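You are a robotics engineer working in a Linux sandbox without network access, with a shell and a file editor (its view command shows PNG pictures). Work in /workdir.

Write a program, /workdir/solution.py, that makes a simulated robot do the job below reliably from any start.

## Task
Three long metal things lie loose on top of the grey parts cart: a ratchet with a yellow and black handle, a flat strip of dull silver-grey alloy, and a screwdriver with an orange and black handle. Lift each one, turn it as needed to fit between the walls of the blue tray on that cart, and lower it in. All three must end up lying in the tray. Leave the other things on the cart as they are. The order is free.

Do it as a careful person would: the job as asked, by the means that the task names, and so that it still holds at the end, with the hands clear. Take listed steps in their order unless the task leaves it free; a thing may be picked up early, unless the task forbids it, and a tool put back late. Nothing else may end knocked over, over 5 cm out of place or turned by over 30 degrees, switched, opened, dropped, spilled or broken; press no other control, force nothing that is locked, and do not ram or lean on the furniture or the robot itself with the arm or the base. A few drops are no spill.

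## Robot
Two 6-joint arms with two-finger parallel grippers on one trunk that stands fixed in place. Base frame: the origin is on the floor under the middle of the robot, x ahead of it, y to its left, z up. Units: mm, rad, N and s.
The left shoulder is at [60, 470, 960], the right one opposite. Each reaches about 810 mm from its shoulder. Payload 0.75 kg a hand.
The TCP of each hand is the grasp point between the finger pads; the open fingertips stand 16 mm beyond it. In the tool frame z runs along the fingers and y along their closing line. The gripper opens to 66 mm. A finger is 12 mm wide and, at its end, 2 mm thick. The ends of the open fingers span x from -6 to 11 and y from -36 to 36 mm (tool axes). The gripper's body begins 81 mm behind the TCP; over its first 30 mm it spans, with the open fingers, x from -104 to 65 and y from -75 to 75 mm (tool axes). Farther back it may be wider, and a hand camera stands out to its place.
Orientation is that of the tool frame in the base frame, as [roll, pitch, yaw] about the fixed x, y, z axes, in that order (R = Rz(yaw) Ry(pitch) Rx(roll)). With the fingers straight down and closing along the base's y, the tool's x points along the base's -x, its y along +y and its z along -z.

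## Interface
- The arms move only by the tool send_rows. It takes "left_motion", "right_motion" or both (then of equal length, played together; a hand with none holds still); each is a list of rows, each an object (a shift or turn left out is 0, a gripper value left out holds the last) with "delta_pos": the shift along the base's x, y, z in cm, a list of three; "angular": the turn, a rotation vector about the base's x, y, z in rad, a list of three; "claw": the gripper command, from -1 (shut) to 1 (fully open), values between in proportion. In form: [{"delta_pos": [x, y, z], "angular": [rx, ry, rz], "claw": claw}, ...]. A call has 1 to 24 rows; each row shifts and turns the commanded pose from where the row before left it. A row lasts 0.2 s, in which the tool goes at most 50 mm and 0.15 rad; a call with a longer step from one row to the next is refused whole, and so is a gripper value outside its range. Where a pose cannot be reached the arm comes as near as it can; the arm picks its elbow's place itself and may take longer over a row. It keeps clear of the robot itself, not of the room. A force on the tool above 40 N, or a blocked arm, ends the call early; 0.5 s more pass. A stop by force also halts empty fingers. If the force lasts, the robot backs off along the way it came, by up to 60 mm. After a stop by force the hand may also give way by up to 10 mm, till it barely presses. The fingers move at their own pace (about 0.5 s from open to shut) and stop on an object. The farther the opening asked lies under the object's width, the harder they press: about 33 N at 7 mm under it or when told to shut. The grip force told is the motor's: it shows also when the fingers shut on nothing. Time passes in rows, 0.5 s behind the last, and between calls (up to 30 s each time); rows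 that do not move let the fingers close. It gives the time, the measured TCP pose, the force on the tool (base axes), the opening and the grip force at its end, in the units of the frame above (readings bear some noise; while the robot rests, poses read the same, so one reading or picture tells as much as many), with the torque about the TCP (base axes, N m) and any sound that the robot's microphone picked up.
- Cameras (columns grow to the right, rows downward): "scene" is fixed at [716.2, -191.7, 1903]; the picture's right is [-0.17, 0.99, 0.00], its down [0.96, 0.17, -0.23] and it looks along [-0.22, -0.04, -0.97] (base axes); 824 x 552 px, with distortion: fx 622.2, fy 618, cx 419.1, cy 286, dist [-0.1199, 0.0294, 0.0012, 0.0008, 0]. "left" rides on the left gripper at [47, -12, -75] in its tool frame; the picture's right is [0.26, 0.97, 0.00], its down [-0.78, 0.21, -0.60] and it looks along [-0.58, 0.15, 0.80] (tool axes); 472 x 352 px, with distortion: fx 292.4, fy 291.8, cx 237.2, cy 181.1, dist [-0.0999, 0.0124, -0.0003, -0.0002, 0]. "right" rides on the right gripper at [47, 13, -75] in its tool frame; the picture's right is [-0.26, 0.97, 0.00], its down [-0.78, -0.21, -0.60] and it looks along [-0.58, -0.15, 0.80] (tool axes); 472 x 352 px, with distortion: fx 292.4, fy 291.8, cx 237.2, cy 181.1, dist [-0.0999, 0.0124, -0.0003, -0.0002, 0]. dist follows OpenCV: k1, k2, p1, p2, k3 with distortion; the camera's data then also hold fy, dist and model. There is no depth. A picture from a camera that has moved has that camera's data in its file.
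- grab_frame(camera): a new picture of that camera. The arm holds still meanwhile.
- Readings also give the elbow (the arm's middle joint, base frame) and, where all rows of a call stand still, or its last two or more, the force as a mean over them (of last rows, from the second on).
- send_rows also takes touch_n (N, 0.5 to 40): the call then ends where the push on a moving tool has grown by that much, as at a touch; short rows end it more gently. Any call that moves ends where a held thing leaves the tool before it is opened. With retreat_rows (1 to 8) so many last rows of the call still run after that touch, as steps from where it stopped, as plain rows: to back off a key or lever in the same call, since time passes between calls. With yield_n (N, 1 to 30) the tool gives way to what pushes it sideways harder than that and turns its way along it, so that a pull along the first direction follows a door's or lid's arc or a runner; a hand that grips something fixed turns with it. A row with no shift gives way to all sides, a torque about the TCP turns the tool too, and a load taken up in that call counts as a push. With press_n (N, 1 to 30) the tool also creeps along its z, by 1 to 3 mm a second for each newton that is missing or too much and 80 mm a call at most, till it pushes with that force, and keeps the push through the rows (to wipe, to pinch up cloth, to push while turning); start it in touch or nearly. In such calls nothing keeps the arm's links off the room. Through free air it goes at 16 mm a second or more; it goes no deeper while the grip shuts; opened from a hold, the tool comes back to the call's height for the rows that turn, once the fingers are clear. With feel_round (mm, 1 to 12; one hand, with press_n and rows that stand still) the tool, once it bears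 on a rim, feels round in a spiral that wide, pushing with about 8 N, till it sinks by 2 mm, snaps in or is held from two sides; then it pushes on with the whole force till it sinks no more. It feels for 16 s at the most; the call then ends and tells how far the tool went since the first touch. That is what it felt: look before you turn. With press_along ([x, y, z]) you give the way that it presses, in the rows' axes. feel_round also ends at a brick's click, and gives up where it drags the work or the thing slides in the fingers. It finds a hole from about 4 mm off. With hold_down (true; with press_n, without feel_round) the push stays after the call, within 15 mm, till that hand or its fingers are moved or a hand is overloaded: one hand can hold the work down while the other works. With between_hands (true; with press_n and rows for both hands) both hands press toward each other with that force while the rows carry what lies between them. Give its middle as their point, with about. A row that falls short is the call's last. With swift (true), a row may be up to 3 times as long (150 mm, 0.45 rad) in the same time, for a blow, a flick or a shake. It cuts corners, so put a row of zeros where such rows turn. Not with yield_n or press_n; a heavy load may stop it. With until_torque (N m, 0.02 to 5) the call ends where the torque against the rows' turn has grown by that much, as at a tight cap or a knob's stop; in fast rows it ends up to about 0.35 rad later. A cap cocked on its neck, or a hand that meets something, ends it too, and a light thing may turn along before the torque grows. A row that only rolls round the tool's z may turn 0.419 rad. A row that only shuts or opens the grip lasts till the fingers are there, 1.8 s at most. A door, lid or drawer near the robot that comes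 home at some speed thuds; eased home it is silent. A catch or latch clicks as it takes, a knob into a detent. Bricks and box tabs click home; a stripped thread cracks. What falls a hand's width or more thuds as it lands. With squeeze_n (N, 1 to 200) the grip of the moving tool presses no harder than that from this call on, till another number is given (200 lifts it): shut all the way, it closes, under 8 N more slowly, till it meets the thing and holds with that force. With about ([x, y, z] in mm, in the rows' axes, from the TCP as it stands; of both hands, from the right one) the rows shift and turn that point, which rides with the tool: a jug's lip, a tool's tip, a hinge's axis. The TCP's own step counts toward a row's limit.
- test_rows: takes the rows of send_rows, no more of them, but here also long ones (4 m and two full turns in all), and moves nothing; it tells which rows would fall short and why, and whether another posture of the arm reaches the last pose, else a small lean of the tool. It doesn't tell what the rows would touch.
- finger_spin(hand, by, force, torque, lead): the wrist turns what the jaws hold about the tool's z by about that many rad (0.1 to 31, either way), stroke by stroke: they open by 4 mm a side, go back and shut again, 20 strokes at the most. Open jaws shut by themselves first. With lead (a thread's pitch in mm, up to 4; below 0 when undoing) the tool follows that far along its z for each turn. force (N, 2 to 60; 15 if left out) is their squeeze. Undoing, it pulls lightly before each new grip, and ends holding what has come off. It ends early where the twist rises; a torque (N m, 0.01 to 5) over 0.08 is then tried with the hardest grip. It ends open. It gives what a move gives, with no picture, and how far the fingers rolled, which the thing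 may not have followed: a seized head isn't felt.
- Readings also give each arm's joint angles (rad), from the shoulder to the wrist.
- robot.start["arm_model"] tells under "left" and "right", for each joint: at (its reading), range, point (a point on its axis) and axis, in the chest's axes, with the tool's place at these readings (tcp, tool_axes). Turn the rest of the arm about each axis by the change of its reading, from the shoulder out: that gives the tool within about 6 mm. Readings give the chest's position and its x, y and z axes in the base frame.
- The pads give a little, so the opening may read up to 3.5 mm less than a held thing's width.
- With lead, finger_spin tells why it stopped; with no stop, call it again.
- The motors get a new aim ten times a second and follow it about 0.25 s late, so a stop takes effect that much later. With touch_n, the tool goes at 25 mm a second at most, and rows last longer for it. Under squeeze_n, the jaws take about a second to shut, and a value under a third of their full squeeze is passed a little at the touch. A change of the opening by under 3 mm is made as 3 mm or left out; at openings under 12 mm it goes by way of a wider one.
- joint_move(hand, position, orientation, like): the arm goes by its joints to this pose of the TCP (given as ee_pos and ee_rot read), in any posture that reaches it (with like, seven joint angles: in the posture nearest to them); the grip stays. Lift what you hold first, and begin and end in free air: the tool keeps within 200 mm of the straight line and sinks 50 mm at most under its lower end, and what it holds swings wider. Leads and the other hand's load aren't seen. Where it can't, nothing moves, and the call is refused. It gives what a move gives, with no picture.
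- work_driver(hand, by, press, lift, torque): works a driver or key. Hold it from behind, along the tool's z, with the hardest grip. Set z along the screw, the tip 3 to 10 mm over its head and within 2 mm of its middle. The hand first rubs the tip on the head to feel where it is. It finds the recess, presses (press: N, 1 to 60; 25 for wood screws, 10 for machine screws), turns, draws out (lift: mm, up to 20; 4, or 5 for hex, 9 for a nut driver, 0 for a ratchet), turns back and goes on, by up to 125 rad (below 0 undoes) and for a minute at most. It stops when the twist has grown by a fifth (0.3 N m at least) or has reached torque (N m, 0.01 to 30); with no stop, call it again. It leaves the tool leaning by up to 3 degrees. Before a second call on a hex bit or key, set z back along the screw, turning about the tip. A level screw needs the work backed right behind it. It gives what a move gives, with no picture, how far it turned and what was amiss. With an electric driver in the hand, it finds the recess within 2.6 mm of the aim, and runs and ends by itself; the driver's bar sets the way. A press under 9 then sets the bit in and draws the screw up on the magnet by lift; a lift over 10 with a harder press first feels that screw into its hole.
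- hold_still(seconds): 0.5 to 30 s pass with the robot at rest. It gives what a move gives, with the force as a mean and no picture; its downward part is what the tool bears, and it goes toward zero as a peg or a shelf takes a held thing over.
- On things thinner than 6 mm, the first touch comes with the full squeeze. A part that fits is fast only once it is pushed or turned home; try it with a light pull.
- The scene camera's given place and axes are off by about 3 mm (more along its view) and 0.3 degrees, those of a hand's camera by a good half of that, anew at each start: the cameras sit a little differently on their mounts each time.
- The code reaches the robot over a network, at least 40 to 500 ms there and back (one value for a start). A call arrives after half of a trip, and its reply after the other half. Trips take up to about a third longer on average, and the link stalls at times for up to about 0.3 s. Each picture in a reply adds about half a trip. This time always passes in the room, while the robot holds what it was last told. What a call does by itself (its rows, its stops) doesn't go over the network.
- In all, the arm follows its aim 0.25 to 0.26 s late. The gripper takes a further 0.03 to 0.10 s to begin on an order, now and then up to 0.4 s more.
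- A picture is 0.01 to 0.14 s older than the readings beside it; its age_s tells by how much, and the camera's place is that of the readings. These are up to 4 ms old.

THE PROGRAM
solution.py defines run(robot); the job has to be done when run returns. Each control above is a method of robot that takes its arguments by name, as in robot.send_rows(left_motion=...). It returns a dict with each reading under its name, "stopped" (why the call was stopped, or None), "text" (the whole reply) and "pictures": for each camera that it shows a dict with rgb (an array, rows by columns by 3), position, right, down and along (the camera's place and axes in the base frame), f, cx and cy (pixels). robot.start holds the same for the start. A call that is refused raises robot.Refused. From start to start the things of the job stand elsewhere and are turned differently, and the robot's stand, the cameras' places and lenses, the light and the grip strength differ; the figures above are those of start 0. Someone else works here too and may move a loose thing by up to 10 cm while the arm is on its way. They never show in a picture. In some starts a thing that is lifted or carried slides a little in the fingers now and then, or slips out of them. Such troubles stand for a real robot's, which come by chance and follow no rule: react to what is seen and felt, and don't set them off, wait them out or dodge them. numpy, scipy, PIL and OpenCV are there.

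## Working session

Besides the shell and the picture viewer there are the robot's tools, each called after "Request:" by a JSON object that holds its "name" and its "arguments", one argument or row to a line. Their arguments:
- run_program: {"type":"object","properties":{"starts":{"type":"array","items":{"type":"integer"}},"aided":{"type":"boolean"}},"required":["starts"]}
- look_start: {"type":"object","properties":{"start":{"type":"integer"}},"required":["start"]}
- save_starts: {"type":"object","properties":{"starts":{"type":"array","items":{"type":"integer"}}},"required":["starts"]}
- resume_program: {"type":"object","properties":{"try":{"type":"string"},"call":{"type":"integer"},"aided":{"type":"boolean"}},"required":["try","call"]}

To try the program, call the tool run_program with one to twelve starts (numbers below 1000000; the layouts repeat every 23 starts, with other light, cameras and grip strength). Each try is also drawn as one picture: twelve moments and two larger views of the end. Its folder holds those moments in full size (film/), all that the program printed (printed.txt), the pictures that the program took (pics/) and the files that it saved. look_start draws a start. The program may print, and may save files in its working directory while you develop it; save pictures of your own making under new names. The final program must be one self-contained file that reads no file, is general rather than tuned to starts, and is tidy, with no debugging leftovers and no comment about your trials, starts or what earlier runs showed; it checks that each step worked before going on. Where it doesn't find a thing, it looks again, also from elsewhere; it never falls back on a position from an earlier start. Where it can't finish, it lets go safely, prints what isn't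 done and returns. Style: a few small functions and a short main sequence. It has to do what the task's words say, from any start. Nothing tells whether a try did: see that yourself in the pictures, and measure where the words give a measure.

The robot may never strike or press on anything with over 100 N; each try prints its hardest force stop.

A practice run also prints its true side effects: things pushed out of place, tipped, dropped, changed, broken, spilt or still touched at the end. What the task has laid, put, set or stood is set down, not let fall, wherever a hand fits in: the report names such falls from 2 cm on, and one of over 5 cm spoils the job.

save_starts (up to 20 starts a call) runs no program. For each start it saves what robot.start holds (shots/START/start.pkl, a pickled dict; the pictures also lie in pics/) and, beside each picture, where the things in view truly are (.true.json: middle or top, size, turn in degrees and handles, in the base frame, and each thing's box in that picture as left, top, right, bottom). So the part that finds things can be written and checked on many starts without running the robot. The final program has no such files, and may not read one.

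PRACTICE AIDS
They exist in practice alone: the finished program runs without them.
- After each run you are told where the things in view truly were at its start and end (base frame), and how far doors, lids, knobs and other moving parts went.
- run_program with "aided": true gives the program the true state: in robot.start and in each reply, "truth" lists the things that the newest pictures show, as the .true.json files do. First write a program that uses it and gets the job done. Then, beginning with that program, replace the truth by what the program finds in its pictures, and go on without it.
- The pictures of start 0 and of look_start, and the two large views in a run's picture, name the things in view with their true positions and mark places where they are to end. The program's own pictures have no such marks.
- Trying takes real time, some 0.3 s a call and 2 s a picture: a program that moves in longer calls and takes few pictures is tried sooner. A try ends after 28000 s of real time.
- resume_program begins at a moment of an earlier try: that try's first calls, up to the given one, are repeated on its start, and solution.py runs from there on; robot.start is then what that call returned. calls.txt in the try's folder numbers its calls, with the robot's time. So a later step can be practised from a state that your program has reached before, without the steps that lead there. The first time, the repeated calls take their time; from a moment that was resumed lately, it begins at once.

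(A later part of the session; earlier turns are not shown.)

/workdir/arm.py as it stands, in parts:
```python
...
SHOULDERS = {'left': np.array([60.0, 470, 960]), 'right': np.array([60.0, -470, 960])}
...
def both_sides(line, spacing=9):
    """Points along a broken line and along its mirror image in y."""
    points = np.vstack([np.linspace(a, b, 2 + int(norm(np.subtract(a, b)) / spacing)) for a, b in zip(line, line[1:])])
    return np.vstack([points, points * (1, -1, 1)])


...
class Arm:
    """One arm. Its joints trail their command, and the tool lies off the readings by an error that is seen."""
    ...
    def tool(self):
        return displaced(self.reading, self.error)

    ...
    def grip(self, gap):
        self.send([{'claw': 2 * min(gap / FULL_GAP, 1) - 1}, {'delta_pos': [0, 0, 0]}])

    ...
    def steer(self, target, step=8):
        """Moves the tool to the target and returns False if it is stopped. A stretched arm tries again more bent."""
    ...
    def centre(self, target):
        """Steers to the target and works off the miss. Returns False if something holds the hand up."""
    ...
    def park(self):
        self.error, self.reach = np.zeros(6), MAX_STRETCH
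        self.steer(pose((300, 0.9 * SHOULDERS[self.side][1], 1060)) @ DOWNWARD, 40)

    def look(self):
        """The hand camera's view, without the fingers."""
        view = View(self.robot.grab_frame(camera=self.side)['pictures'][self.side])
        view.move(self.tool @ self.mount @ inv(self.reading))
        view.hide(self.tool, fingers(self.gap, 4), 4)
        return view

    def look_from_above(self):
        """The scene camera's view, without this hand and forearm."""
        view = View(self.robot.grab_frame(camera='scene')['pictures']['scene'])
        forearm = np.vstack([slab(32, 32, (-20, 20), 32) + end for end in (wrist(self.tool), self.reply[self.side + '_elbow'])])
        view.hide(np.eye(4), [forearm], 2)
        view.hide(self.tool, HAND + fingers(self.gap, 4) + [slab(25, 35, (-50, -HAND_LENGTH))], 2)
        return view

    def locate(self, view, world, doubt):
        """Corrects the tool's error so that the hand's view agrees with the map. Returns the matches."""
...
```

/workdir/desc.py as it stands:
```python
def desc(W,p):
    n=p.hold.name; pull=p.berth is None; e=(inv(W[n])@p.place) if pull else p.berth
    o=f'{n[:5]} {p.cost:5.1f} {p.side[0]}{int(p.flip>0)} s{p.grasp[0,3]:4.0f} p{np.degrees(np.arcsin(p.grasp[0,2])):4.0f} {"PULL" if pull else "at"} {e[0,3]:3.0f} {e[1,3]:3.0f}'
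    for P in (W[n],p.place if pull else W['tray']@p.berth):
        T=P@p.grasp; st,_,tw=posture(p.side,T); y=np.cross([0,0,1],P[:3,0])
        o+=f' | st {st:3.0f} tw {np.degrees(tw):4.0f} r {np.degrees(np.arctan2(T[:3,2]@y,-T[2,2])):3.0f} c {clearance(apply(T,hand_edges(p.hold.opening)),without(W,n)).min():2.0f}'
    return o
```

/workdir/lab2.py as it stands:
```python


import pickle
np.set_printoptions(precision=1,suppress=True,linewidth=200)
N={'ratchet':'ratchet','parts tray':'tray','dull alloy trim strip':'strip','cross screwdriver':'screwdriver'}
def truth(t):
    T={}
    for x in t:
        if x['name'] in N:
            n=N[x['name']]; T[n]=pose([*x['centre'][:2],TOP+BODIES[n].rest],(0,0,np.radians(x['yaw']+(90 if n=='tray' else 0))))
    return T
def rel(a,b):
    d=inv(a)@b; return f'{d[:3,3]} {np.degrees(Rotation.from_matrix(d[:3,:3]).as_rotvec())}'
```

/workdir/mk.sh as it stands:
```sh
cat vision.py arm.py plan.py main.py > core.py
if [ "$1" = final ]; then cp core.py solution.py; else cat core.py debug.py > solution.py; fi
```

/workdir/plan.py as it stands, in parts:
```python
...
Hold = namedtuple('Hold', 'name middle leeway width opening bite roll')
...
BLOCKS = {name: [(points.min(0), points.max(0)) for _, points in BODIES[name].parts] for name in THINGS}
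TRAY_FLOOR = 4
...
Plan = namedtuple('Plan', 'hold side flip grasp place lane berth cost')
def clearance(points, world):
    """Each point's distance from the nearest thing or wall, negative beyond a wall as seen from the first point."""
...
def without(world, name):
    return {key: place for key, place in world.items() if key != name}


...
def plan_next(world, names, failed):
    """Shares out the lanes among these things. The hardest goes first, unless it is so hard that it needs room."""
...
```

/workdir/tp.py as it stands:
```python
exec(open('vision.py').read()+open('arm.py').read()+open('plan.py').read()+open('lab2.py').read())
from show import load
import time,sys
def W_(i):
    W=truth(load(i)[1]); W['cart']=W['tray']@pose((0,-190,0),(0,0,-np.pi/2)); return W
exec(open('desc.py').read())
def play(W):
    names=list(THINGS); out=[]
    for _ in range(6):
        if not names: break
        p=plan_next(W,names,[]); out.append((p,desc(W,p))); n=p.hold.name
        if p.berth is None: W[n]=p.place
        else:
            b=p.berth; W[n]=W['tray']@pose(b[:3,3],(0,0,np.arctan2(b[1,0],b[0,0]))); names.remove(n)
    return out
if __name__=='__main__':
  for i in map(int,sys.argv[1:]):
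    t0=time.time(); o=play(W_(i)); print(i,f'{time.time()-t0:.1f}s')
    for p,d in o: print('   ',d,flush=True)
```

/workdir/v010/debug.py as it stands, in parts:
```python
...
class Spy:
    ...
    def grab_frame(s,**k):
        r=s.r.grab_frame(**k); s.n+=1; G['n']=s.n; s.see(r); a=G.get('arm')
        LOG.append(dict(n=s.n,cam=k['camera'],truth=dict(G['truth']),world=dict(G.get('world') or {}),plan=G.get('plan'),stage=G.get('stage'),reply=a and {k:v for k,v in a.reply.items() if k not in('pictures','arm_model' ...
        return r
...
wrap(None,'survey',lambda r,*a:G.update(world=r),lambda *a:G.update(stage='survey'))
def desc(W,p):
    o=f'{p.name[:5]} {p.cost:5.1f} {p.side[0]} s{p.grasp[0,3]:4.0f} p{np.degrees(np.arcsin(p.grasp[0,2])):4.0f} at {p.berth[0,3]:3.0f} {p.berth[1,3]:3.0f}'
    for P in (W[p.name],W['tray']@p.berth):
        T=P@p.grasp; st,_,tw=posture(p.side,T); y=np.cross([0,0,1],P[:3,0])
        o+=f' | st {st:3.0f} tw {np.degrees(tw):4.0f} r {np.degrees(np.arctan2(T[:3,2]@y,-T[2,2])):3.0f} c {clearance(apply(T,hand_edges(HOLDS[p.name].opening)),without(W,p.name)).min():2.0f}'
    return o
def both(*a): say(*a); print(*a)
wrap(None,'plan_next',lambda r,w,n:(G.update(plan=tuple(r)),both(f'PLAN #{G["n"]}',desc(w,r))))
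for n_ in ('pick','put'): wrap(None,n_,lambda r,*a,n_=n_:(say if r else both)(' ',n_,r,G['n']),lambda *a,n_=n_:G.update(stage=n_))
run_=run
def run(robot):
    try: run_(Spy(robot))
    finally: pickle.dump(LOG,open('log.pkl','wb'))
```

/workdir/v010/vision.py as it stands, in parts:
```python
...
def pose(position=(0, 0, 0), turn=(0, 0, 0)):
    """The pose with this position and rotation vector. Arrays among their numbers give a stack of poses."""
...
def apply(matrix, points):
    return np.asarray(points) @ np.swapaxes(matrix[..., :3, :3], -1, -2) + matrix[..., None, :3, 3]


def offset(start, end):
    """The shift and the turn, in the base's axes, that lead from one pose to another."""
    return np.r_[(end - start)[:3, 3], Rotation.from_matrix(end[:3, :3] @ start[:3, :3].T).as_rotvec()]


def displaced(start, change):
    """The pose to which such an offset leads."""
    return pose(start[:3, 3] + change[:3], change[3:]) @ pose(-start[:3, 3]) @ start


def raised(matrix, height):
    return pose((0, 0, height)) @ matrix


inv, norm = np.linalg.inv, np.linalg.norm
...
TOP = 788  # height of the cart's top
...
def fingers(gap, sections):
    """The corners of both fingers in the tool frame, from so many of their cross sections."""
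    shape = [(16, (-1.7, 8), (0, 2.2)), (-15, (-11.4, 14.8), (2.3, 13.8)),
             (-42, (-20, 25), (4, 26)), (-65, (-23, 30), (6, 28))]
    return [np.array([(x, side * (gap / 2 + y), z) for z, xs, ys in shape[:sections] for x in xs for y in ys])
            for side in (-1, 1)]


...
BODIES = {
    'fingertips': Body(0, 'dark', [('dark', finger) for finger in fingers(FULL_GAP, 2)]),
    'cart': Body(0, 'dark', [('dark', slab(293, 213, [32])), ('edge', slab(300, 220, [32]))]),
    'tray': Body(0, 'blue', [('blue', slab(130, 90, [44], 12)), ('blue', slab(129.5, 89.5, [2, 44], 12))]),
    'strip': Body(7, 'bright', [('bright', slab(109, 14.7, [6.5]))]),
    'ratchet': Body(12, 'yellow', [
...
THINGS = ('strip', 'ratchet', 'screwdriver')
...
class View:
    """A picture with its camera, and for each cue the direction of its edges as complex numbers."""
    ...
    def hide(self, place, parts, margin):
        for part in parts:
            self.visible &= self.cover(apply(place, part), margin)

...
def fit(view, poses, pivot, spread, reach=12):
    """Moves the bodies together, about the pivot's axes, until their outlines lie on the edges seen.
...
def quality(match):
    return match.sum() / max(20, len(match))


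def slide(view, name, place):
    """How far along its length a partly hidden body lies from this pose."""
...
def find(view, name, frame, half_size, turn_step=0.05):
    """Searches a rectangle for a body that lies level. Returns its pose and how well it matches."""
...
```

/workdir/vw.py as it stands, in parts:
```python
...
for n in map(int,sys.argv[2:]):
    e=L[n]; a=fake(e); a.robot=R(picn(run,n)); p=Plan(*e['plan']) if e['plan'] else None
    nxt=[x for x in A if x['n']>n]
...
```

```bash
cd /workdir && cat > mc.py <<'E'
from tp import *
def edges(n):
    if n=='tray': return both_sides([(-130,0,20),(-130,90,20),(130,90,20),(130,0,20)])
    return both_sides([(x, high[1], 0) for low, high in BLOCKS[n] for x in (low[0], high[0])])
def case(k):
    rng=np.random.default_rng(k); i=k%23; W=W_(i); n=(THINGS+('tray',))[k//23%4]
    while True:
        a=rng.uniform(0,2*np.pi); d=rng.uniform(35,105); P=pose(W['cart'][:3,:3]@(d*np.cos(a),d*np.sin(a),0))@W[n]@pose(turn=(0,0,rng.normal()*.05))
        if clearance(apply(P,edges(n)),without(W,n)).min()>3: break
    W[n]=P; return W,f'{k} L{i} {n} u{d*np.cos(a):.0f} v{d*np.sin(a):.0f}'
if __name__=='__main__':
  for k in map(int,sys.argv[1:]):
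    W,t=case(k); o=play(W); m=max(p.cost for p,_ in o)
    print(t,' '.join(f'{p.hold.name[:3]}{"P" if p.berth is None else ""}:{p.cost:.0f}' for p,_ in o),flush=True)
    for p,d in o:
        if p.cost>55: print('      ',d,flush=True)
E
export OMP_NUM_THREADS=1; (python mc.py $(seq 0 45) > /tmp/a.txt & python mc.py $(seq 46 91) > /tmp/b.txt; wait); cat /tmp/a.txt /tmp/b.txt
```

```text
0 L0 strip u91 v10 scr:12 rat:13 strP:105 str:44
       strip 105.3 l1 s -92 p  37 PULL -103  -7 | st 558 tw  140 r   9 c -1 | st 463 tw  112 r   9 c  0
1 L1 strip u54 v-18 scr:11 rat:12 strP:150 str:45
       strip 150.5 l1 s -93 p  28 PULL -67  20 | st 568 tw  155 r -15 c -4 | st 511 tw  142 r -15 c -5
2 L2 strip u93 v12 str:44 rat:11 scr:11
3 L3 strip u53 v-15 str:11 scr:7 rat:7
4 L4 strip u57 v-15 scr:18 rat:5 strP:79 str:40
       strip  79.2 l1 s -92 p  27 PULL -72  -2 | st 564 tw  146 r  -1 c  1 | st 499 tw  135 r  -1 c -1
5 L5 strip u81 v-0 str:23 rat:13 scr:8
6 L6 strip u103 v6 str:27 rat:7 scr:6
7 L7 strip u92 v3 scr:14 rat:11 strP:170 strP:66 str:49
       strip 169.7 l1 s -93 p  37 PULL -70  -5 | st 569 tw  136 r   5 c -2 | st 506 tw  120 r   5 c -3
       strip  66.1 l0 s -92 p  16 PULL -35  -3 | st 565 tw  -32 r   3 c  2 | st 533 tw  -35 r   3 c  3
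8 L8 strip u47 v5 str:26 scr:15 rat:8
9 L9 strip u93 v3 str:23 rat:18 scr:10
10 L10 strip u48 v-14 scr:34 rat:17 strP:206 str:136
       strip 205.9 l1 s -96 p  33 PULL -65  -2 | st 569 tw  140 r  -8 c  0 | st 510 tw  127 r  -8 c -1
       strip 135.8 l0 s -69 p  20 at  -3 -62 | st 570 tw  -32 r  -7 c  0 | st 572 tw  133 r -40 c -3
11 L11 strip u45 v8 scr:24 rat:6 strP:105 str:57
       strip 104.5 l0 s -87 p  27 PULL -61 -11 | st 568 tw  -25 r  12 c -1 | st 508 tw  -27 r  12 c -2
       strip  57.2 l1 s -55 p  24 at   2   1 | st 562 tw  148 r  -0 c  2 | st 564 tw  -68 r -18 c -0
12 L12 strip u100 v13 scr:19 rat:7 strP:205 str:36
       strip 204.5 l1 s -93 p  37 PULL -121 -13 | st 574 tw  154 r  12 c -2 | st 456 tw  133 r  12 c -4
13 L13 strip u-27 v-23 str:40 scr:36 ratP:41 rat:28
14 L14 strip u55 v-10 scr:9 rat:1 str:101
       strip 100.8 l1 s -52 p  35 at  10  -4 | st 570 tw  154 r -18 c -0 | st 567 tw  -48 r -24 c  1
15 L15 strip u89 v-14 scr:15 rat:15 strP:226 str:61
       strip 225.9 l1 s -98 p  38 PULL -95  28 | st 577 tw  144 r -21 c -5 | st 502 tw  121 r -21 c -7
       strip  60.8 l0 s -63 p  22 at  -9  35 | st 562 tw  -27 r  -6 c  1 | st 570 tw -126 r  15 c  1
16 L16 strip u81 v-8 str:18 scr:22 rat:7
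17 L17 strip u93 v-1 strP:47 str:18 scr:23 rat:5
18 L18 strip u86 v14 str:47 scr:7 rat:8
19 L19 strip u58 v-17 str:43 rat:8 scr:9
20 L20 strip u55 v-6 strP:50 scr:23 str:25 rat:13
21 L21 strip u50 v-2 str:41 scr:18 rat:9
22 L22 strip u78 v-6 str:46 scr:19 rat:5
23 L0 ratchet u61 v53 rat:40 str:26 scr:23
24 L1 ratchet u-31 v55 str:29 rat:18 scr:14
25 L2 ratchet u19 v30 rat:26 scr:11 str:8
26 L3 ratchet u-31 v-35 rat:25 scr:7 str:15
27 L4 ratchet u-18 v-54 str:26 scr:26 rat:6
28 L5 ratchet u58 v-78 ratP:41 rat:22 str:8 scr:7
29 L6 ratchet u67 v22 str:6 scr:7 rat:85
       ratch  85.2 l1 s  32 p  -2 at   0 -50 | st 579 tw   86 r  46 c -1 | st 470 tw   94 r  24 c  7
30 L7 ratchet u6 v65 rat:43 str:25 scr:44
31 L8 ratchet u33 v-23 str:12 scr:8 rat:17
32 L9 ratchet u40 v63 str:7 scr:8 ratP:218 rat:44
       ratch 217.5 r1 s  56 p -48 PULL  37 -32 | st 583 tw   10 r   9 c 27 | st 543 tw   -2 r   9 c -1
33 L10 ratchet u3 v-73 str:40 scr:38 rat:14
34 L11 ratchet u96 v2 str:38 scr:30 rat:11
35 L12 ratchet u39 v-14 str:29 scr:27 rat:5
36 L13 ratchet u27 v57 scr:27 ratP:28 rat:13 str:6
37 L14 ratchet u-17 v-55 str:21 scr:12 rat:3
38 L15 ratchet u36 v-60 str:32 scr:16 rat:6
39 L16 ratchet u30 v41 rat:31 scr:9 str:7
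40 L17 ratchet u78 v31 scr:17 rat:15 str:15
41 L18 ratchet u85 v-25 rat:43 str:8 scr:20
42 L19 ratchet u10 v-65 str:11 scr:7 rat:30
43 L20 ratchet u-22 v-31 scr:23 str:21 rat:10
44 L21 ratchet u38 v37 str:18 scr:19 rat:15
45 L22 ratchet u27 v-65 scr:15 str:14 rat:3
46 L0 screwdriver u71 v6 scr:28 rat:43 str:32
47 L1 screwdriver u79 v8 str:29 scr:14 rat:6
48 L2 screwdriver u38 v-12 scr:31 rat:14 str:12
49 L3 screwdriver u-33 v-15 scr:44 rat:5 str:5
50 L4 screwdriver u51 v-9 scr:32 str:26 rat:13
51 L5 screwdriver u50 v-3 scr:10 rat:10 str:8
52 L6 screwdriver u73 v3 scr:9 rat:7 str:6
53 L7 screwdriver u85 v6 str:25 scr:26 rat:47
54 L8 screwdriver u52 v-16 scrP:24 str:12 scr:9 rat:26
55 L9 screwdriver u57 v15 scr:19 rat:16 str:7
56 L10 screwdriver u59 v-6 str:40 scr:41 rat:24
57 L11 screwdriver u87 v25 str:38 scrP:23 scr:14 rat:9
58 L12 screwdriver u83 v4 str:29 scr:24 rat:6
59 L13 screwdriver u103 v4 scr:31 ratP:31 rat:21 str:5
60 L14 screwdriver u95 v-6 str:21 scr:24 rat:3
61 L15 screwdriver u101 v-1 str:32 scr:19 rat:6
62 L16 screwdriver u41 v0 scr:17 rat:29 str:7
63 L17 screwdriver u69 v-5 scr:28 str:12 rat:8
64 L18 screwdriver u78 v-7 scr:18 str:8 rat:9
65 L19 screwdriver u68 v21 scr:33 str:10 rat:11
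66 L20 screwdriver u84 v-14 scrP:32 str:20 scr:15 rat:10
67 L21 screwdriver u-38 v22 scr:42 str:18 rat:7
68 L22 screwdriver u64 v1 scr:18 str:12 rat:9
69 L0 tray u11 v68 ratP:43 rat:23 scr:6 str:85
       strip  85.1 l0 s -51 p  12 at   1  37 | st 551 tw   -4 r  30 c  2 | st 560 tw -120 r  12 c  5
70 L1 tray u9 v34 scr:4 rat:4 str:396
       strip 395.9 l0 s -57 p  26 at   5   2 | st 575 tw  -31 r -24 c -10 | st 571 tw  122 r -25 c -2
71 L2 tray u-2 v72 ratP:32 str:32 rat:12 scr:4
72 L3 tray u37 v45 ratP:27 rat:7 scr:1 strP:302 str:85
       strip 302.0 l0 s -96 p   8 PULL -34  14 | st 450 tw  -23 r   7 c -5 | st 427 tw  -27 r   7 c -4
       strip  84.6 l0 s -67 p  10 at  -5  45 | st 442 tw  -22 r  10 c -3 | st 541 tw -112 r  -7 c  3
73 L4 tray u45 v4 str:37 rat:19 scr:14
74 L5 tray u45 v6 str:16 scr:3 ratP:113 rat:11
       ratch 113.1 r1 s  55 p -39 PULL 106  -0 | st 576 tw   25 r -25 c -1 | st 472 tw   57 r -25 c -3
75 L6 tray u10 v45 rat:48 scr:2 str:189
       strip 189.0 l1 s  69 p  33 at   2  45 | st 572 tw  140 r -14 c -8 | st 510 tw   66 r  -7 c  2
76 L7 tray u37 v0 str:26 scr:30 rat:13
77 L8 tray u41 v44 rat:31 scr:16 strP:218 str:51
       strip 218.0 l0 s -91 p   9 PULL -35  15 | st 504 tw  -13 r  14 c -3 | st 477 tw  -16 r  14 c -3
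78 L9 tray u2 v73 str:28 rat:22 scr:4
79 L10 tray u35 v-19 strP:47 rat:42 str:29 scrP:128 scr:113
       screw 127.9 r0 s  48 p  -5 PULL -34  -7 | st 510 tw  -77 r   8 c  3 | st 499 tw  -81 r   8 c  2
       screw 113.4 r0 s -44 p  21 at  -4  51 | st 536 tw -114 r   3 c -4 | st 568 tw    0 r  10 c -1
80 L11 tray u17 v46 rat:25 scr:22 str:550
       strip 549.6 l1 s -56 p  15 at  -1 -54 | st 565 tw -173 r  39 c -14 | st 570 tw   42 r  44 c -3
81 L12 tray u97 v20 rat:19 scr:12 strP:188 str:147
       strip 188.2 l0 s -87 p  17 PULL -23  -1 | st 547 tw  -22 r   6 c  5 | st 525 tw  -24 r   6 c  5
       strip 147.5 l0 s -62 p   8 at -12   4 | st 569 tw  -14 r  13 c 11 | st 577 tw -108 r  39 c -3
82 L13 tray u95 v-1 rat:12 scr:10 str:20
83 L14 tray u36 v54 scr:6 rat:12 str:339
       strip 339.4 l1 s -47 p  15 at  -7   3 | st 559 tw -168 r  34 c -8 | st 546 tw   52 r  33 c -0
84 L15 tray u13 v60 rat:16 scr:17 str:251
       strip 250.8 l1 s -25 p  21 at   0 -44 | st 571 tw  176 r  29 c -4 | st 571 tw   42 r  38 c -1
85 L16 tray u15 v55 rat:38 scr:6 str:163
       strip 163.0 l1 s -64 p  18 at -11  -4 | st 451 tw -143 r  38 c -3 | st 521 tw   53 r  18 c  4
86 L17 tray u43 v-11 scr:45 rat:18 strP:44 str:41
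87 L18 tray u39 v12 ratP:48 str:35 rat:10 scr:5
88 L19 tray u27 v50 rat:32 scr:2 str:266
       strip 265.8 l1 s  -3 p  18 at   3  41 | st 524 tw -162 r  42 c -7 | st 514 tw   62 r  11 c  1
89 L20 tray u31 v62 scr:10 rat:68 str:188
       ratch  68.0 r1 s  36 p -41 at -14 -45 | st 552 tw   44 r -13 c 12 | st 574 tw    7 r  -5 c -1
       strip 187.7 l1 s -68 p   5 at   7  36 | st 570 tw -177 r  26 c -0 | st 568 tw   63 r  19 c  0
90 L21 tray u50 v74 str:38 scr:33 ratP:62 rat:31
       ratch  62.1 r1 s  47 p -26 PULL  32  25 | st 561 tw   34 r -34 c  2 | st 541 tw   41 r -34 c 27
91 L22 tray u26 v58 rat:16 scr:17 str:165
       strip 164.6 l1 s  43 p  27 at  -5 -51 | st 573 tw -172 r  30 c -2 | st 558 tw   63 r  29 c  1
```

```bash
cd /workdir && grep -n "TRUE\|PLAN" runs/010_start6/trace.txt | sed 's/TRUE \([a-z]*\) /T \1 /' | cut -c1-130 | head -24;  grep -n "TRUE ratchet" runs/010_start19/trace.txt | head -3
```

```text
1:      T ratchet (613.0, 97.0, 804.0) uvz [-0.  0. 16.] yaw 0.0 tilt 0 z 0.0..33.0
2:      T tray (487.0, 196.0, 811.0) uvz [ 0.  0. 23.] yaw -38.0 tilt 0 z 0.0..45.0
3:      T strip (627.0, 309.0, 795.0) uvz [ 40.8 175.2   7. ] yaw 0.0 tilt 0 z 0.0..14.0
4:      T screwdriver (410.0, 34.0, 803.0) uvz [  39.1 -175.1   15. ] yaw 0.0 tilt 0 z 0.0..31.0
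14:PLAN #3 ratch   7.8 l s  32 p  -0 at  -0 -47 | st 565 tw   88 r  31 c  7 | st 446 tw   85 r  32 c 22
37:      T ratchet (616.0, 95.0, 805.0) uvz [163.8  -0.2  17. ] yaw -91.0 tilt 5 z -2.0..35.0
42:      T ratchet (616.0, 97.0, 867.0) uvz [162.6   1.4  79. ] yaw -90.0 tilt 10 z 57.0..100.0
46:      T ratchet (517.0, 174.0, 896.0) uvz [ 37.2   1.1 108. ] yaw -90.0 tilt 7 z 86.0..129.0
53:      T ratchet (517.0, 175.0, 867.0) uvz [36.6  1.9 79. ] yaw -90.0 tilt 7 z 58.0..99.0
59:      T ratchet (531.0, 170.0, 851.0) uvz [50.7  6.6 63. ] yaw -91.0 tilt 7 z 42.0..84.0
76:      T ratchet (524.0, 170.0, 808.0) uvz [45.2  2.3 20. ] yaw -90.0 tilt 0 z 4.0..37.0
82:PLAN #34 strip   6.7 l s  33 p  -6 at   0  45 | st 546 tw  -25 r  -0 c  3 | st 489 tw   93 r  -6 c  7
94:      T strip (704.0, 247.0, 795.0) uvz [138.8 173.2   7. ] yaw 0.0 tilt 0 z 0.0..14.0
117:PLAN #50 strip  23.1 l s  53 p -23 at  -2  45 | st 565 tw  -29 r   2 c  1 | st 509 tw  106 r -11 c  7
146:      T strip (703.0, 248.0, 865.0) uvz [137.4 173.3  77. ] yaw 0.0 tilt 1 z 68.0..86.0
150:      T strip (453.0, 230.0, 897.0) uvz [-48.5   5.2 109. ] yaw 91.0 tilt 13 z 93.0..125.0
158:      T strip (450.0, 222.0, 859.0) uvz [-46.   -2.9  71. ] yaw 89.0 tilt 13 z 58.0..84.0
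165:      T strip (443.0, 229.0, 843.0) uvz [-55.8  -1.7  55. ] yaw 89.0 tilt 13 z 44.0..65.0
179:      T strip (452.0, 222.0, 799.0) uvz [-44.4  -1.7  11. ] yaw 90.0 tilt 0 z 4.0..18.0
185:PLAN #83 screw   8.8 l s -40 p   4 at   0  -3 | st 514 tw   15 r  -1 c  3 | st 537 tw   92 r   6 c  5
218:      T screwdriver (409.0, 36.0, 874.0) uvz [  36.3 -174.7   86. ] yaw 1.0 tilt 2 z 68.0..104.0
222:      T screwdriver (483.0, 192.0, 893.0) uvz [ -1.5  -6.2 105. ] yaw 90.0 tilt 9 z 79.0..131.0
229:      T screwdriver (490.0, 200.0, 863.0) uvz [-0.9  4.4 75. ] yaw 91.0 tilt 5 z 58.0..92.0
240:      T screwdriver (493.0, 202.0, 850.0) uvz [ 0.2  7.8 62. ] yaw 92.0 tilt 5 z 44.0..79.0
1:      TRUE ratchet (564.0, -19.0, 804.0) uvz [ 0.  0. 16.] yaw 0.0 tilt 0 z 0.0..33.0
92:      TRUE ratchet (617.0, 37.0, 804.0) uvz [151.   75.7  16. ] yaw -88.0 tilt 0 z 0.0..33.0
131:      TRUE ratchet (611.0, 31.0, 809.0) uvz [151.7  67.2  21. ] yaw -88.0 tilt 2 z 2.0..40.0
```

```bash
cd /workdir && cat > main.py <<'E'


# ---------------------------------------------------------------- the job

CARRY = 80  # how high a thing is carried over the cart's top
HOPELESS = 300  # plans that cost more are not tried


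def survey(view):
    world = {'cart': find(view, 'cart', pose((600, 0, TOP)), (500, 600), 0.025)[0]}
    for name in ('tray',) + THINGS:
        place, match = find(view, name, world['cart'], (320, 240))
        if match > 0.3:
            world[name] = place
    return {name: raised(world[name], TRAY_FLOOR * in_tray(world, name)) for name in world}


def in_tray(world, name):
    points = np.vstack([part for _, part in BODIES[name].parts])
    return (abs(apply(inv(world['tray']) @ world[name], points))[:, :2] < (127, 89)).all()


def follow_tray(view, world):
    """The map after a new look at the cart and the tray. Things go along with what they lie on."""
    motions = {}
    for name in ('cart', 'tray'):
        place, match = find(view, name, world['cart'], (400, 320), 0.025)
        place = place @ pose(turn=(0, 0, np.pi * (place[:3, 0] @ world[name][:3, 0] < 0)))
        motions[name] = place @ inv(world[name]) if match > 0.3 else np.eye(4)
    return {name: motions.get(name, motions['tray' if in_tray(world, name) else 'cart']) @ world[name] for name in world}


def pinch(arm, world, plan):
    """Comes down on a thing, looking at each stage, and shuts the fingers. Returns whether they hold it as planned."""
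    name, place = plan.hold.name, world[plan.hold.name]
    arm.grip(plan.hold.opening)
    arm.steer(raised(place @ plan.grasp @ pose((0, 0, -90)), 20), 35)
    arm.steer(place @ plan.grasp @ pose((0, 0, -85)))
    for doubt, back in ((1, 55), (0.35, 30), (0.3, 12)):
        view = arm.look()
        arm.locate(view, world, doubt)
        motion, match = fit(view, {name: place}, place, (3, 3, 0, 0, 0, 0.02), 15)
        goal = motion @ place @ plan.grasp
        if quality(match[name]) < 0.3 or not arm.centre(goal @ pose((0, 0, -back))):
            return False
    if not arm.steer(goal) or offset(goal, arm.tool)[2] > 7:
        return False
    arm.grip(0)
    return arm.gap > 0.4 * plan.hold.width and abs(slide(arm.look_from_above(), name, place)) < 14


def held_pose(view, tool, plan):
    """Where the hand camera shows the held thing. It is then hidden from the view."""
    name, place = plan.hold.name, tool @ inv(plan.grasp)
    pivot = place @ pose((plan.grasp[0, 3], 0, 0))
    for scale in (1, 0.25):
        motion, match = fit(view, {name: place}, pivot, scale * np.array([8, 1, 3, 0, 0.08, 0.04]), round(50 * scale))
        place = motion @ place
    view.hide(place, [part for _, part in BODIES[name].parts], 6)
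    return place, quality(match[name])


def put(arm, world, plan):
    """Lifts the pinched thing and lowers it into its berth, looking at each stage. Returns whether it got there."""
    name, world = plan.hold.name, without(world, plan.hold.name)
    if not arm.centre(raised(arm.tool, CARRY)):
        return False
    world = follow_tray(arm.look_from_above(), world)
    if not arm.steer(raised(world['tray'] @ plan.berth @ plan.grasp, CARRY), 25):
        return False
    for doubt, height in ((0.8, 60), (0.35, 45), (0.3, 12)):
        view, above = arm.look(), arm.look_from_above()
        world = follow_tray(above, world)
        grasp = inv(held_pose(view, arm.tool, plan)[0]) @ arm.tool
        arm.locate(view, world, doubt)
        held = arm.tool @ inv(grasp)
        motion, match = fit(above, {name: held}, held, (12, 4, 0, 0, 0, 0.03), 18)
        along = (inv(held) @ motion @ held)[0, 3] * (quality(match[name]) > 0.5)
        yaw = offset(plan.grasp, grasp)[5]
        grasp = displaced(plan.grasp, np.array([grasp[0, 3] - plan.grasp[0, 3] - along, 0, 0, 0, 0, yaw]))
        goal = world['tray'] @ plan.berth @ grasp
        if not arm.centre(raised(goal, height)) or arm.gap < 4:
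            return False
    return arm.steer(raised(goal, -3))


def withdraw(arm):
    arm.grip(arm.gap + 8)
    arm.steer(raised(arm.tool @ pose((0, 0, -70)), 40), 12)
    arm.park()


def carry_out(arm, world, plan):
    """Returns whether the plan worked. A thing that does not go into the tray is laid back where it was."""
    if not pinch(arm, world, plan):
        return False
    origin, error = arm.tool, arm.error
    if plan.berth is None:
        return arm.steer(plan.place @ inv(world[plan.hold.name]) @ origin)
    if put(arm, world, plan):
        return True
    if arm.gap > 4:
        arm.steer(raised(arm.tool, origin[2, 3] + CARRY - arm.tool[2, 3]))
        arm.error = error
        arm.steer(raised(origin, CARRY), 25)
        arm.steer(origin)
    return False


def run(robot):
    arms, failed = {side: Arm(robot, side) for side in SHOULDERS}, []
    for arm in arms.values():
        arm.park()
    for _ in range(10):
        world = survey(View(robot.grab_frame(camera='scene')['pictures']['scene']))
        left = [name for name in THINGS if name in world and not in_tray(world, name)]
        if not left:
            break
        plan = plan_next(world, left, failed)
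        if plan.cost > HOPELESS:
            break
        if not carry_out(arms[plan.side], world, plan):
            failed.append(plan)
        withdraw(arms[plan.side])
E
python - <<'E'
s=open('/workdir/debug.py').read()
a=s.index("def desc"); b=s.index("def both(")
s=s[:a]+open('/workdir/desc.py').read()+s[b:]
s=s.replace("('pick','put')","('pinch','put')").replace("G.update(plan=tuple(r))","G.update(plan=(tuple(r.hold),)+r[1:])")
s=s.replace("    finally: pickle.dump","    finally:\n        pickle.dump")
open('/workdir/debug.py','w').write(s)
s=open('/workdir/vw.py').read()
s=s.replace("Plan(*e['plan'])","Plan(Hold(*e['plan'][0]),*e['plan'][1:])").replace("p.name","p.hold.name").replace("'pick'","'pinch'")
open('/workdir/vw.py','w').write(s)
E
sh mk.sh; python -c "import core"
```

```text
(no output)
```

Request:
{"name": "run_program", "arguments": {
  "starts": [13,19,2,10,14,23,24,25,26,27,28,29],
  "aided": true
}}

```text
start 13: the program crashed; ended at 6 s after 3 calls; force stops 0; side effects: none; picture: runs/011_start13/film.png
truly, at the start (base frame, mm): ratchet middle [635.0, 92.0, 804.0], turned -94.0 degrees; parts tray middle [476.0, 104.0, 811.0], turned -4.0 degrees; dull alloy trim strip middle [529.0, 275.0, 795.0], turned -4.0 degrees; cross screwdriver middle [502.0, -74.0, 803.0], turned -4.0 degrees
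truly, at the end (base frame, mm): ratchet middle [635.0, 92.0, 804.0], turned -94.0 degrees; parts tray middle [476.0, 104.0, 811.0], turned -4.0 degrees; dull alloy trim strip middle [529.0, 275.0, 795.0], turned -4.0 degrees; cross screwdriver middle [502.0, -74.0, 803.0], turned -4.0 degrees
Traceback (most recent call last):
  File "solution.py", line 763, in run
    try: run_(Spy(robot))
         ~~~~^^^^^^^^^^^^
  File "solution.py", line 696, in run
    plan = plan_next(world, left, failed)
  File "solution.py", line 717, in g
    if after: after(r,*a,**k)
              ~~~~~^^^^^^^^^^
TypeError: <lambda>() takes 3 positional arguments but 4 were given

start 19: the program crashed; ended at 6 s after 3 calls; force stops 0; side effects: none; picture: runs/011_start19/film.png
truly, at the start (base frame, mm): ratchet middle [564.0, -19.0, 804.0], turned -140.0 degrees; parts tray middle [462.0, 104.0, 811.0], turned -50.0 degrees; dull alloy trim strip middle [622.0, 186.0, 795.0], turned -50.0 degrees; cross screwdriver middle [353.0, -38.0, 803.0], turned -50.0 degrees; shampoo bottle middle [629.0, -316.0, 885.0], turned -140.0 degrees; grease tin middle [722.0, -225.0, 828.0], turned -140.0 degrees
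truly, at the end (base frame, mm): ratchet middle [564.0, -19.0, 804.0], turned -140.0 degrees; parts tray middle [462.0, 104.0, 811.0], turned -50.0 degrees; dull alloy trim strip middle [622.0, 186.0, 795.0], turned -50.0 degrees; cross screwdriver middle [353.0, -38.0, 803.0], turned -50.0 degrees; shampoo bottle middle [629.0, -316.0, 885.0], turned -140.0 degrees
Traceback (most recent call last):
  File "solution.py", line 763, in run
    try: run_(Spy(robot))
         ~~~~^^^^^^^^^^^^
  File "solution.py", line 696, in run
    plan = plan_next(world, left, failed)
  File "solution.py", line 717, in g
    if after: after(r,*a,**k)
              ~~~~~^^^^^^^^^^
TypeError: <lambda>() takes 3 positional arguments but 4 were given

start 2: the program crashed; ended at 5 s after 3 calls; force stops 0; side effects: none; picture: runs/011_start2/film.png
truly, at the start (base frame, mm): ratchet middle [580.0, 7.0, 804.0], turned -132.0 degrees; parts tray middle [461.0, 114.0, 811.0], turned -42.0 degrees; dull alloy trim strip middle [608.0, 217.0, 795.0], turned -42.0 degrees; cross screwdriver middle [374.0, -44.0, 803.0], turned -42.0 degrees
truly, at the end (base frame, mm): ratchet middle [580.0, 7.0, 804.0], turned -132.0 degrees; parts tray middle [461.0, 114.0, 811.0], turned -42.0 degrees; dull alloy trim strip middle [608.0, 217.0, 795.0], turned -42.0 degrees; cross screwdriver middle [374.0, -44.0, 803.0], turned -42.0 degrees
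Traceback (most recent call last):
  File "solution.py", line 763, in run
    try: run_(Spy(robot))
         ~~~~^^^^^^^^^^^^
  File "solution.py", line 696, in run
    plan = plan_next(world, left, failed)
  File "solution.py", line 717, in g
    if after: after(r,*a,**k)
              ~~~~~^^^^^^^^^^
TypeError: <lambda>() takes 3 positional arguments but 4 were given

start 10: the program crashed; ended at 5 s after 3 calls; force stops 0; side effects: none; picture: runs/011_start10/film.png
truly, at the start (base frame, mm): ratchet middle [651.0, -60.0, 804.0], turned -135.0 degrees; parts tray middle [538.0, 52.0, 811.0], turned -45.0 degrees; dull alloy trim strip middle [689.0, 149.0, 795.0], turned -45.0 degrees; cross screwdriver middle [443.0, -100.0, 803.0], turned -45.0 degrees
truly, at the end (base frame, mm): ratchet middle [651.0, -60.0, 804.0], turned -135.0 degrees; parts tray middle [538.0, 52.0, 811.0], turned -45.0 degrees; dull alloy trim strip middle [689.0, 149.0, 795.0], turned -45.0 degrees; cross screwdriver middle [443.0, -100.0, 803.0], turned -45.0 degrees
Traceback (most recent call last):
  File "solution.py", line 763, in run
    try: run_(Spy(robot))
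         ~~~~^^^^^^^^^^^^
  File "solution.py", line 696, in run
    plan = plan_next(world, left, failed)
  File "solution.py", line 717, in g
    if after: after(r,*a,**k)
              ~~~~~^^^^^^^^^^
TypeError: <lambda>() takes 3 positional arguments but 4 were given

start 14: the program crashed; ended at 5 s after 3 calls; force stops 0; side effects: none; picture: runs/011_start14/film.png
truly, at the start (base frame, mm): ratchet middle [578.0, -111.0, 804.0], turned -136.0 degrees; parts tray middle [467.0, 5.0, 811.0], turned -46.0 degrees; dull alloy trim strip middle [621.0, 97.0, 795.0], turned -46.0 degrees; cross screwdriver middle [369.0, -146.0, 803.0], turned -46.0 degrees
truly, at the end (base frame, mm): ratchet middle [578.0, -111.0, 804.0], turned -136.0 degrees; parts tray middle [467.0, 5.0, 811.0], turned -46.0 degrees; dull alloy trim strip middle [621.0, 97.0, 795.0], turned -46.0 degrees; cross screwdriver middle [369.0, -146.0, 803.0], turned -46.0 degrees; shampoo bottle middle [664.0, -402.0, 885.0], turned -136.0 degrees
Traceback (most recent call last):
  File "solution.py", line 763, in run
    try: run_(Spy(robot))
         ~~~~^^^^^^^^^^^^
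  File "solution.py", line 696, in run
    plan = plan_next(world, left, failed)
  File "solution.py", line 717, in g
    if after: after(r,*a,**k)
              ~~~~~^^^^^^^^^^
TypeError: <lambda>() takes 3 positional arguments but 4 were given

start 23: the program crashed; ended at 5 s after 3 calls; force stops 0; side effects: none; picture: runs/011_start23/film.png
truly, at the start (base frame, mm): ratchet middle [601.0, -42.0, 804.0], turned -141.0 degrees; parts tray middle [500.0, 82.0, 811.0], turned -51.0 degrees; dull alloy trim strip middle [660.0, 162.0, 795.0], turned -51.0 degrees; cross screwdriver middle [389.0, -60.0, 803.0], turned -51.0 degrees; shampoo bottle middle [663.0, -340.0, 885.0], turned -141.0 degrees
truly, at the end (base frame, mm): ratchet middle [601.0, -42.0, 804.0], turned -141.0 degrees; parts tray middle [500.0, 82.0, 811.0], turned -51.0 degrees; dull alloy trim strip middle [660.0, 162.0, 795.0], turned -51.0 degrees; cross screwdriver middle [389.0, -60.0, 803.0], turned -51.0 degrees; shampoo bottle middle [663.0, -340.0, 885.0], turned -141.0 degrees
Traceback (most recent call last):
  File "solution.py", line 763, in run
    try: run_(Spy(robot))
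         ~~~~^^^^^^^^^^^^
  File "solution.py", line 696, in run
    plan = plan_next(world, left, failed)
  File "solution.py", line 717, in g
    if after: after(r,*a,**k)
              ~~~~~^^^^^^^^^^
TypeError: <lambda>() takes 3 positional arguments but 4 were given

start 24: the program crashed; ended at 5 s after 3 calls; force stops 0; side effects: none; picture: runs/011_start24/film.png
truly, at the start (base frame, mm): ratchet middle [605.0, -111.0, 804.0], turned -134.0 degrees; parts tray middle [491.0, 1.0, 811.0], turned -44.0 degrees; dull alloy trim strip middle [642.0, 98.0, 795.0], turned -44.0 degrees; cross screwdriver middle [397.0, -152.0, 803.0], turned -44.0 degrees; shampoo bottle middle [700.0, -400.0, 885.0], turned -134.0 degrees; grease tin middle [784.0, -300.0, 828.0], turned -134.0 degrees
truly, at the end (base frame, mm): ratchet middle [605.0, -111.0, 804.0], turned -134.0 degrees; parts tray middle [491.0, 1.0, 811.0], turned -44.0 degrees; dull alloy trim strip middle [642.0, 98.0, 795.0], turned -44.0 degrees; cross screwdriver middle [397.0, -152.0, 803.0], turned -44.0 degrees; shampoo bottle middle [700.0, -400.0, 885.0], turned -134.0 degrees
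Traceback (most recent call last):
  File "solution.py", line 763, in run
    try: run_(Spy(robot))
         ~~~~^^^^^^^^^^^^
  File "solution.py", line 696, in run
    plan = plan_next(world, left, failed)
  File "solution.py", line 717, in g
    if after: after(r,*a,**k)
              ~~~~~^^^^^^^^^^
TypeError: <lambda>() takes 3 positional arguments but 4 were given

start 25: the program crashed; ended at 5 s after 3 calls; force stops 0; side effects: none; picture: runs/011_start25/film.png
truly, at the start (base frame, mm): ratchet middle [580.0, 7.0, 804.0], turned -132.0 degrees; parts tray middle [461.0, 114.0, 811.0], turned -42.0 degrees; dull alloy trim strip middle [608.0, 217.0, 795.0], turned -42.0 degrees; cross screwdriver middle [374.0, -44.0, 803.0], turned -42.0 degrees; shampoo bottle middle [688.0, -278.0, 885.0], turned -132.0 degrees
truly, at the end (base frame, mm): ratchet middle [580.0, 7.0, 804.0], turned -132.0 degrees; parts tray middle [461.0, 114.0, 811.0], turned -42.0 degrees; dull alloy trim strip middle [608.0, 217.0, 795.0], turned -42.0 degrees; cross screwdriver middle [374.0, -44.0, 803.0], turned -42.0 degrees
Traceback (most recent call last):
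  File "solution.py", line 763, in run
    try: run_(Spy(robot))
         ~~~~^^^^^^^^^^^^
  File "solution.py", line 696, in run
    plan = plan_next(world, left, failed)
  File "solution.py", line 717, in g
    if after: after(r,*a,**k)
              ~~~~~^^^^^^^^^^
TypeError: <lambda>() takes 3 positional arguments but 4 were given

start 26: the program crashed; ended at 4 s after 3 calls; force stops 0; side effects: none; picture: runs/011_start26/film.png
truly, at the start (base frame, mm): ratchet middle [556.0, 48.0, 804.0], turned -134.0 degrees; parts tray middle [441.0, 159.0, 811.0], turned -44.0 degrees; dull alloy trim strip middle [591.0, 257.0, 795.0], turned -44.0 degrees; cross screwdriver middle [348.0, 5.0, 803.0], turned -44.0 degrees; shampoo bottle middle [652.0, -241.0, 885.0], turned -134.0 degrees; grease tin middle [735.0, -140.0, 828.0], turned -134.0 degrees
truly, at the end (base frame, mm): ratchet middle [556.0, 48.0, 804.0], turned -134.0 degrees; parts tray middle [441.0, 159.0, 811.0], turned -44.0 degrees; dull alloy trim strip middle [591.0, 257.0, 795.0], turned -44.0 degrees; cross screwdriver middle [348.0, 5.0, 803.0], turned -44.0 degrees; shampoo bottle middle [652.0, -241.0, 885.0], turned -134.0 degrees
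Traceback (most recent call last):
  File "solution.py", line 763, in run
    try: run_(Spy(robot))
         ~~~~^^^^^^^^^^^^
  File "solution.py", line 696, in run
    plan = plan_next(world, left, failed)
  File "solution.py", line 717, in g
    if after: after(r,*a,**k)
              ~~~~~^^^^^^^^^^
TypeError: <lambda>() takes 3 positional arguments but 4 were given

start 27: the program crashed; ended at 5 s after 3 calls; force stops 0; side effects: none; picture: runs/011_start27/film.png
truly, at the start (base frame, mm): ratchet middle [616.0, -74.0, 804.0], turned -135.0 degrees; parts tray middle [502.0, 38.0, 811.0], turned -45.0 degrees; dull alloy trim strip middle [653.0, 135.0, 795.0], turned -45.0 degrees; cross screwdriver middle [408.0, -115.0, 803.0], turned -45.0 degrees
truly, at the end (base frame, mm): ratchet middle [616.0, -74.0, 804.0], turned -135.0 degrees; parts tray middle [502.0, 38.0, 811.0], turned -45.0 degrees; dull alloy trim strip middle [653.0, 135.0, 795.0], turned -45.0 degrees; cross screwdriver middle [408.0, -115.0, 803.0], turned -45.0 degrees
Traceback (most recent call last):
  File "solution.py", line 763, in run
    try: run_(Spy(robot))
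         ~~~~^^^^^^^^^^^^
  File "solution.py", line 696, in run
    plan = plan_next(world, left, failed)
  File "solution.py", line 717, in g
    if after: after(r,*a,**k)
              ~~~~~^^^^^^^^^^
TypeError: <lambda>() takes 3 positional arguments but 4 were given

start 28: the program crashed; ended at 6 s after 3 calls; force stops 0; side effects: none; picture: runs/011_start28/film.png
truly, at the start (base frame, mm): ratchet middle [594.0, 55.0, 804.0], turned -134.0 degrees; parts tray middle [480.0, 167.0, 811.0], turned -44.0 degrees; dull alloy trim strip middle [631.0, 264.0, 795.0], turned -44.0 degrees; cross screwdriver middle [386.0, 15.0, 803.0], turned -44.0 degrees; shampoo bottle middle [689.0, -234.0, 885.0], turned -134.0 degrees
truly, at the end (base frame, mm): ratchet middle [594.0, 55.0, 804.0], turned -134.0 degrees; parts tray middle [480.0, 167.0, 811.0], turned -44.0 degrees; dull alloy trim strip middle [631.0, 264.0, 795.0], turned -44.0 degrees; cross screwdriver middle [386.0, 15.0, 803.0], turned -44.0 degrees
Traceback (most recent call last):
  File "solution.py", line 763, in run
    try: run_(Spy(robot))
         ~~~~^^^^^^^^^^^^
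  File "solution.py", line 696, in run
    plan = plan_next(world, left, failed)
  File "solution.py", line 717, in g
    if after: after(r,*a,**k)
              ~~~~~^^^^^^^^^^
TypeError: <lambda>() takes 3 positional arguments but 4 were given

start 29: the program crashed; ended at 5 s after 3 calls; force stops 0; side effects: none; picture: runs/011_start29/film.png
truly, at the start (base frame, mm): ratchet middle [613.0, 97.0, 804.0], turned -128.0 degrees; parts tray middle [487.0, 196.0, 811.0], turned -38.0 degrees; dull alloy trim strip middle [627.0, 309.0, 795.0], turned -38.0 degrees; cross screwdriver middle [410.0, 34.0, 803.0], turned -38.0 degrees; shampoo bottle middle [738.0, -180.0, 885.0], turned -128.0 degrees
truly, at the end (base frame, mm): ratchet middle [613.0, 97.0, 804.0], turned -128.0 degrees; parts tray middle [487.0, 196.0, 811.0], turned -38.0 degrees; dull alloy trim strip middle [627.0, 309.0, 795.0], turned -38.0 degrees; cross screwdriver middle [410.0, 34.0, 803.0], turned -38.0 degrees
Traceback (most recent call last):
  File "solution.py", line 763, in run
    try: run_(Spy(robot))
         ~~~~^^^^^^^^^^^^
  File "solution.py", line 696, in run
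    plan = plan_next(world, left, failed)
  File "solution.py", line 717, in g
    if after: after(r,*a,**k)
              ~~~~~^^^^^^^^^^
TypeError: <lambda>() takes 3 positional arguments but 4 were given
```

```bash
cd /workdir && sed -i "s/lambda r,w,n:(G.update(plan/lambda r,w,*n:(G.update(plan/" debug.py && sh mk.sh && rm -rf runs/011_*
```

```text
(no output)
```

Request:
{"name": "run_program", "arguments": {
  "starts": [13,19],
  "aided": true
}}

```text
start 13: the program ran to its end; ended at 389 s after 170 calls; force stops 0; side effects: none; picture: runs/012_start13/film.png
truly, at the start (base frame, mm): ratchet middle [635.0, 92.0, 804.0], turned -94.0 degrees; parts tray middle [476.0, 104.0, 811.0], turned -4.0 degrees; dull alloy trim strip middle [529.0, 275.0, 795.0], turned -4.0 degrees; cross screwdriver middle [502.0, -74.0, 803.0], turned -4.0 degrees
truly, at the end (base frame, mm): ratchet middle [428.0, 96.0, 808.0], turned 84.0 degrees; parts tray middle [477.0, 106.0, 811.0], turned -4.0 degrees; dull alloy trim strip middle [531.0, 272.0, 795.0], turned -4.0 degrees; cross screwdriver middle [473.0, 105.0, 808.0], turned 85.0 degrees
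PLAN #3 ratch  26.9 l1 s -65 p  25 PULL -49  -3 | st 564 tw   90 r  22 c  6 | st 546 tw   82 r  22 c  5
PLAN #21 screw  23.6 r0 s -40 p  17 at  -3   2 | st 531 tw  -62 r  -1 c  1 | st 566 tw   23 r -28 c  6
  pinch False 25
PLAN #29 screw  31.0 r1 s -40 p  25 at  -2   1 | st 474 tw  101 r  12 c  1 | st 566 tw -141 r -19 c 17
PLAN #72 ratch  22.1 l0 s  31 p  14 at  -0  49 | st 571 tw  -64 r  30 c  3 | st 554 tw  130 r   8 c  8
  pinch False 77
PLAN #82 ratch  24.4 l1 s  29 p  16 at  -1  49 | st 571 tw  112 r  29 c  4 | st 554 tw  -45 r   5 c  7
  pinch False 94
PLAN #98 ratch  36.1 l1 s -43 p  12 PULL -54   9 | st 564 tw  108 r  24 c  5 | st 555 tw  100 r  24 c  4
PLAN #118 ratch  13.4 l0 s  32 p  10 at   2  49 | st 568 tw  -65 r  29 c  6 | st 547 tw  127 r   9 c 10
PLAN #155 strip   7.8 l1 s  17 p  -6 at   2 -48 | st 478 tw   22 r  -0 c  3 | st 545 tw  -57 r -10 c  7
  pinch False 166
PLAN #170 strip 681.6 l1 s  74 p -12 PULL  26 -53 | st 556 tw  -63 r  46 c -16 | st 595 tw  -61 r  46 c -5

start 19: the program ran to its end; ended at 336 s after 162 calls; force stops 0; side effects: none; picture: runs/012_start19/film.png
truly, at the start (base frame, mm): ratchet middle [564.0, -19.0, 804.0], turned -140.0 degrees; parts tray middle [462.0, 104.0, 811.0], turned -50.0 degrees; dull alloy trim strip middle [622.0, 186.0, 795.0], turned -50.0 degrees; cross screwdriver middle [353.0, -38.0, 803.0], turned -50.0 degrees; shampoo bottle middle [629.0, -316.0, 885.0], turned -140.0 degrees; grease tin middle [722.0, -225.0, 828.0], turned -140.0 degrees
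truly, at the end (base frame, mm): ratchet middle [459.0, 93.0, 808.0], turned -143.0 degrees; parts tray middle [460.0, 104.0, 811.0], turned -50.0 degrees; dull alloy trim strip middle [422.0, 125.0, 799.0], turned 39.0 degrees; cross screwdriver middle [491.0, 66.0, 807.0], turned -138.0 degrees; shampoo bottle middle [629.0, -316.0, 885.0], turned -140.0 degrees
PLAN #3 strip   9.9 l1 s  43 p -11 at   0  46 | st 552 tw  -29 r  -1 c  3 | st 517 tw   95 r  -8 c  7
  put False 16
PLAN #20 strip  16.1 l0 s  40 p -15 at  -1  45 | st 542 tw  148 r  -1 c  3 | st 520 tw  -83 r  -8 c  8
PLAN #56 screw  11.2 l0 s -41 p  -1 at   0 -46 | st 549 tw   11 r   1 c  3 | st 555 tw -101 r  10 c  8
PLAN #89 ratch   6.8 r1 s  32 p -31 at  -4  -4 | st 544 tw   10 r -13 c 37 | st 555 tw  -12 r -14 c  7
  pinch False 100
PLAN #104 ratch   7.1 r1 s  33 p -30 at  -3  -3 | st 546 tw   13 r -17 c 40 | st 558 tw  -12 r -16 c  7
  put False 119
PLAN #123 ratch  34.2 r0 s  33 p -35 at  -6  -3 | st 534 tw -150 r -22 c 23 | st 552 tw  151 r  -4 c  6
```

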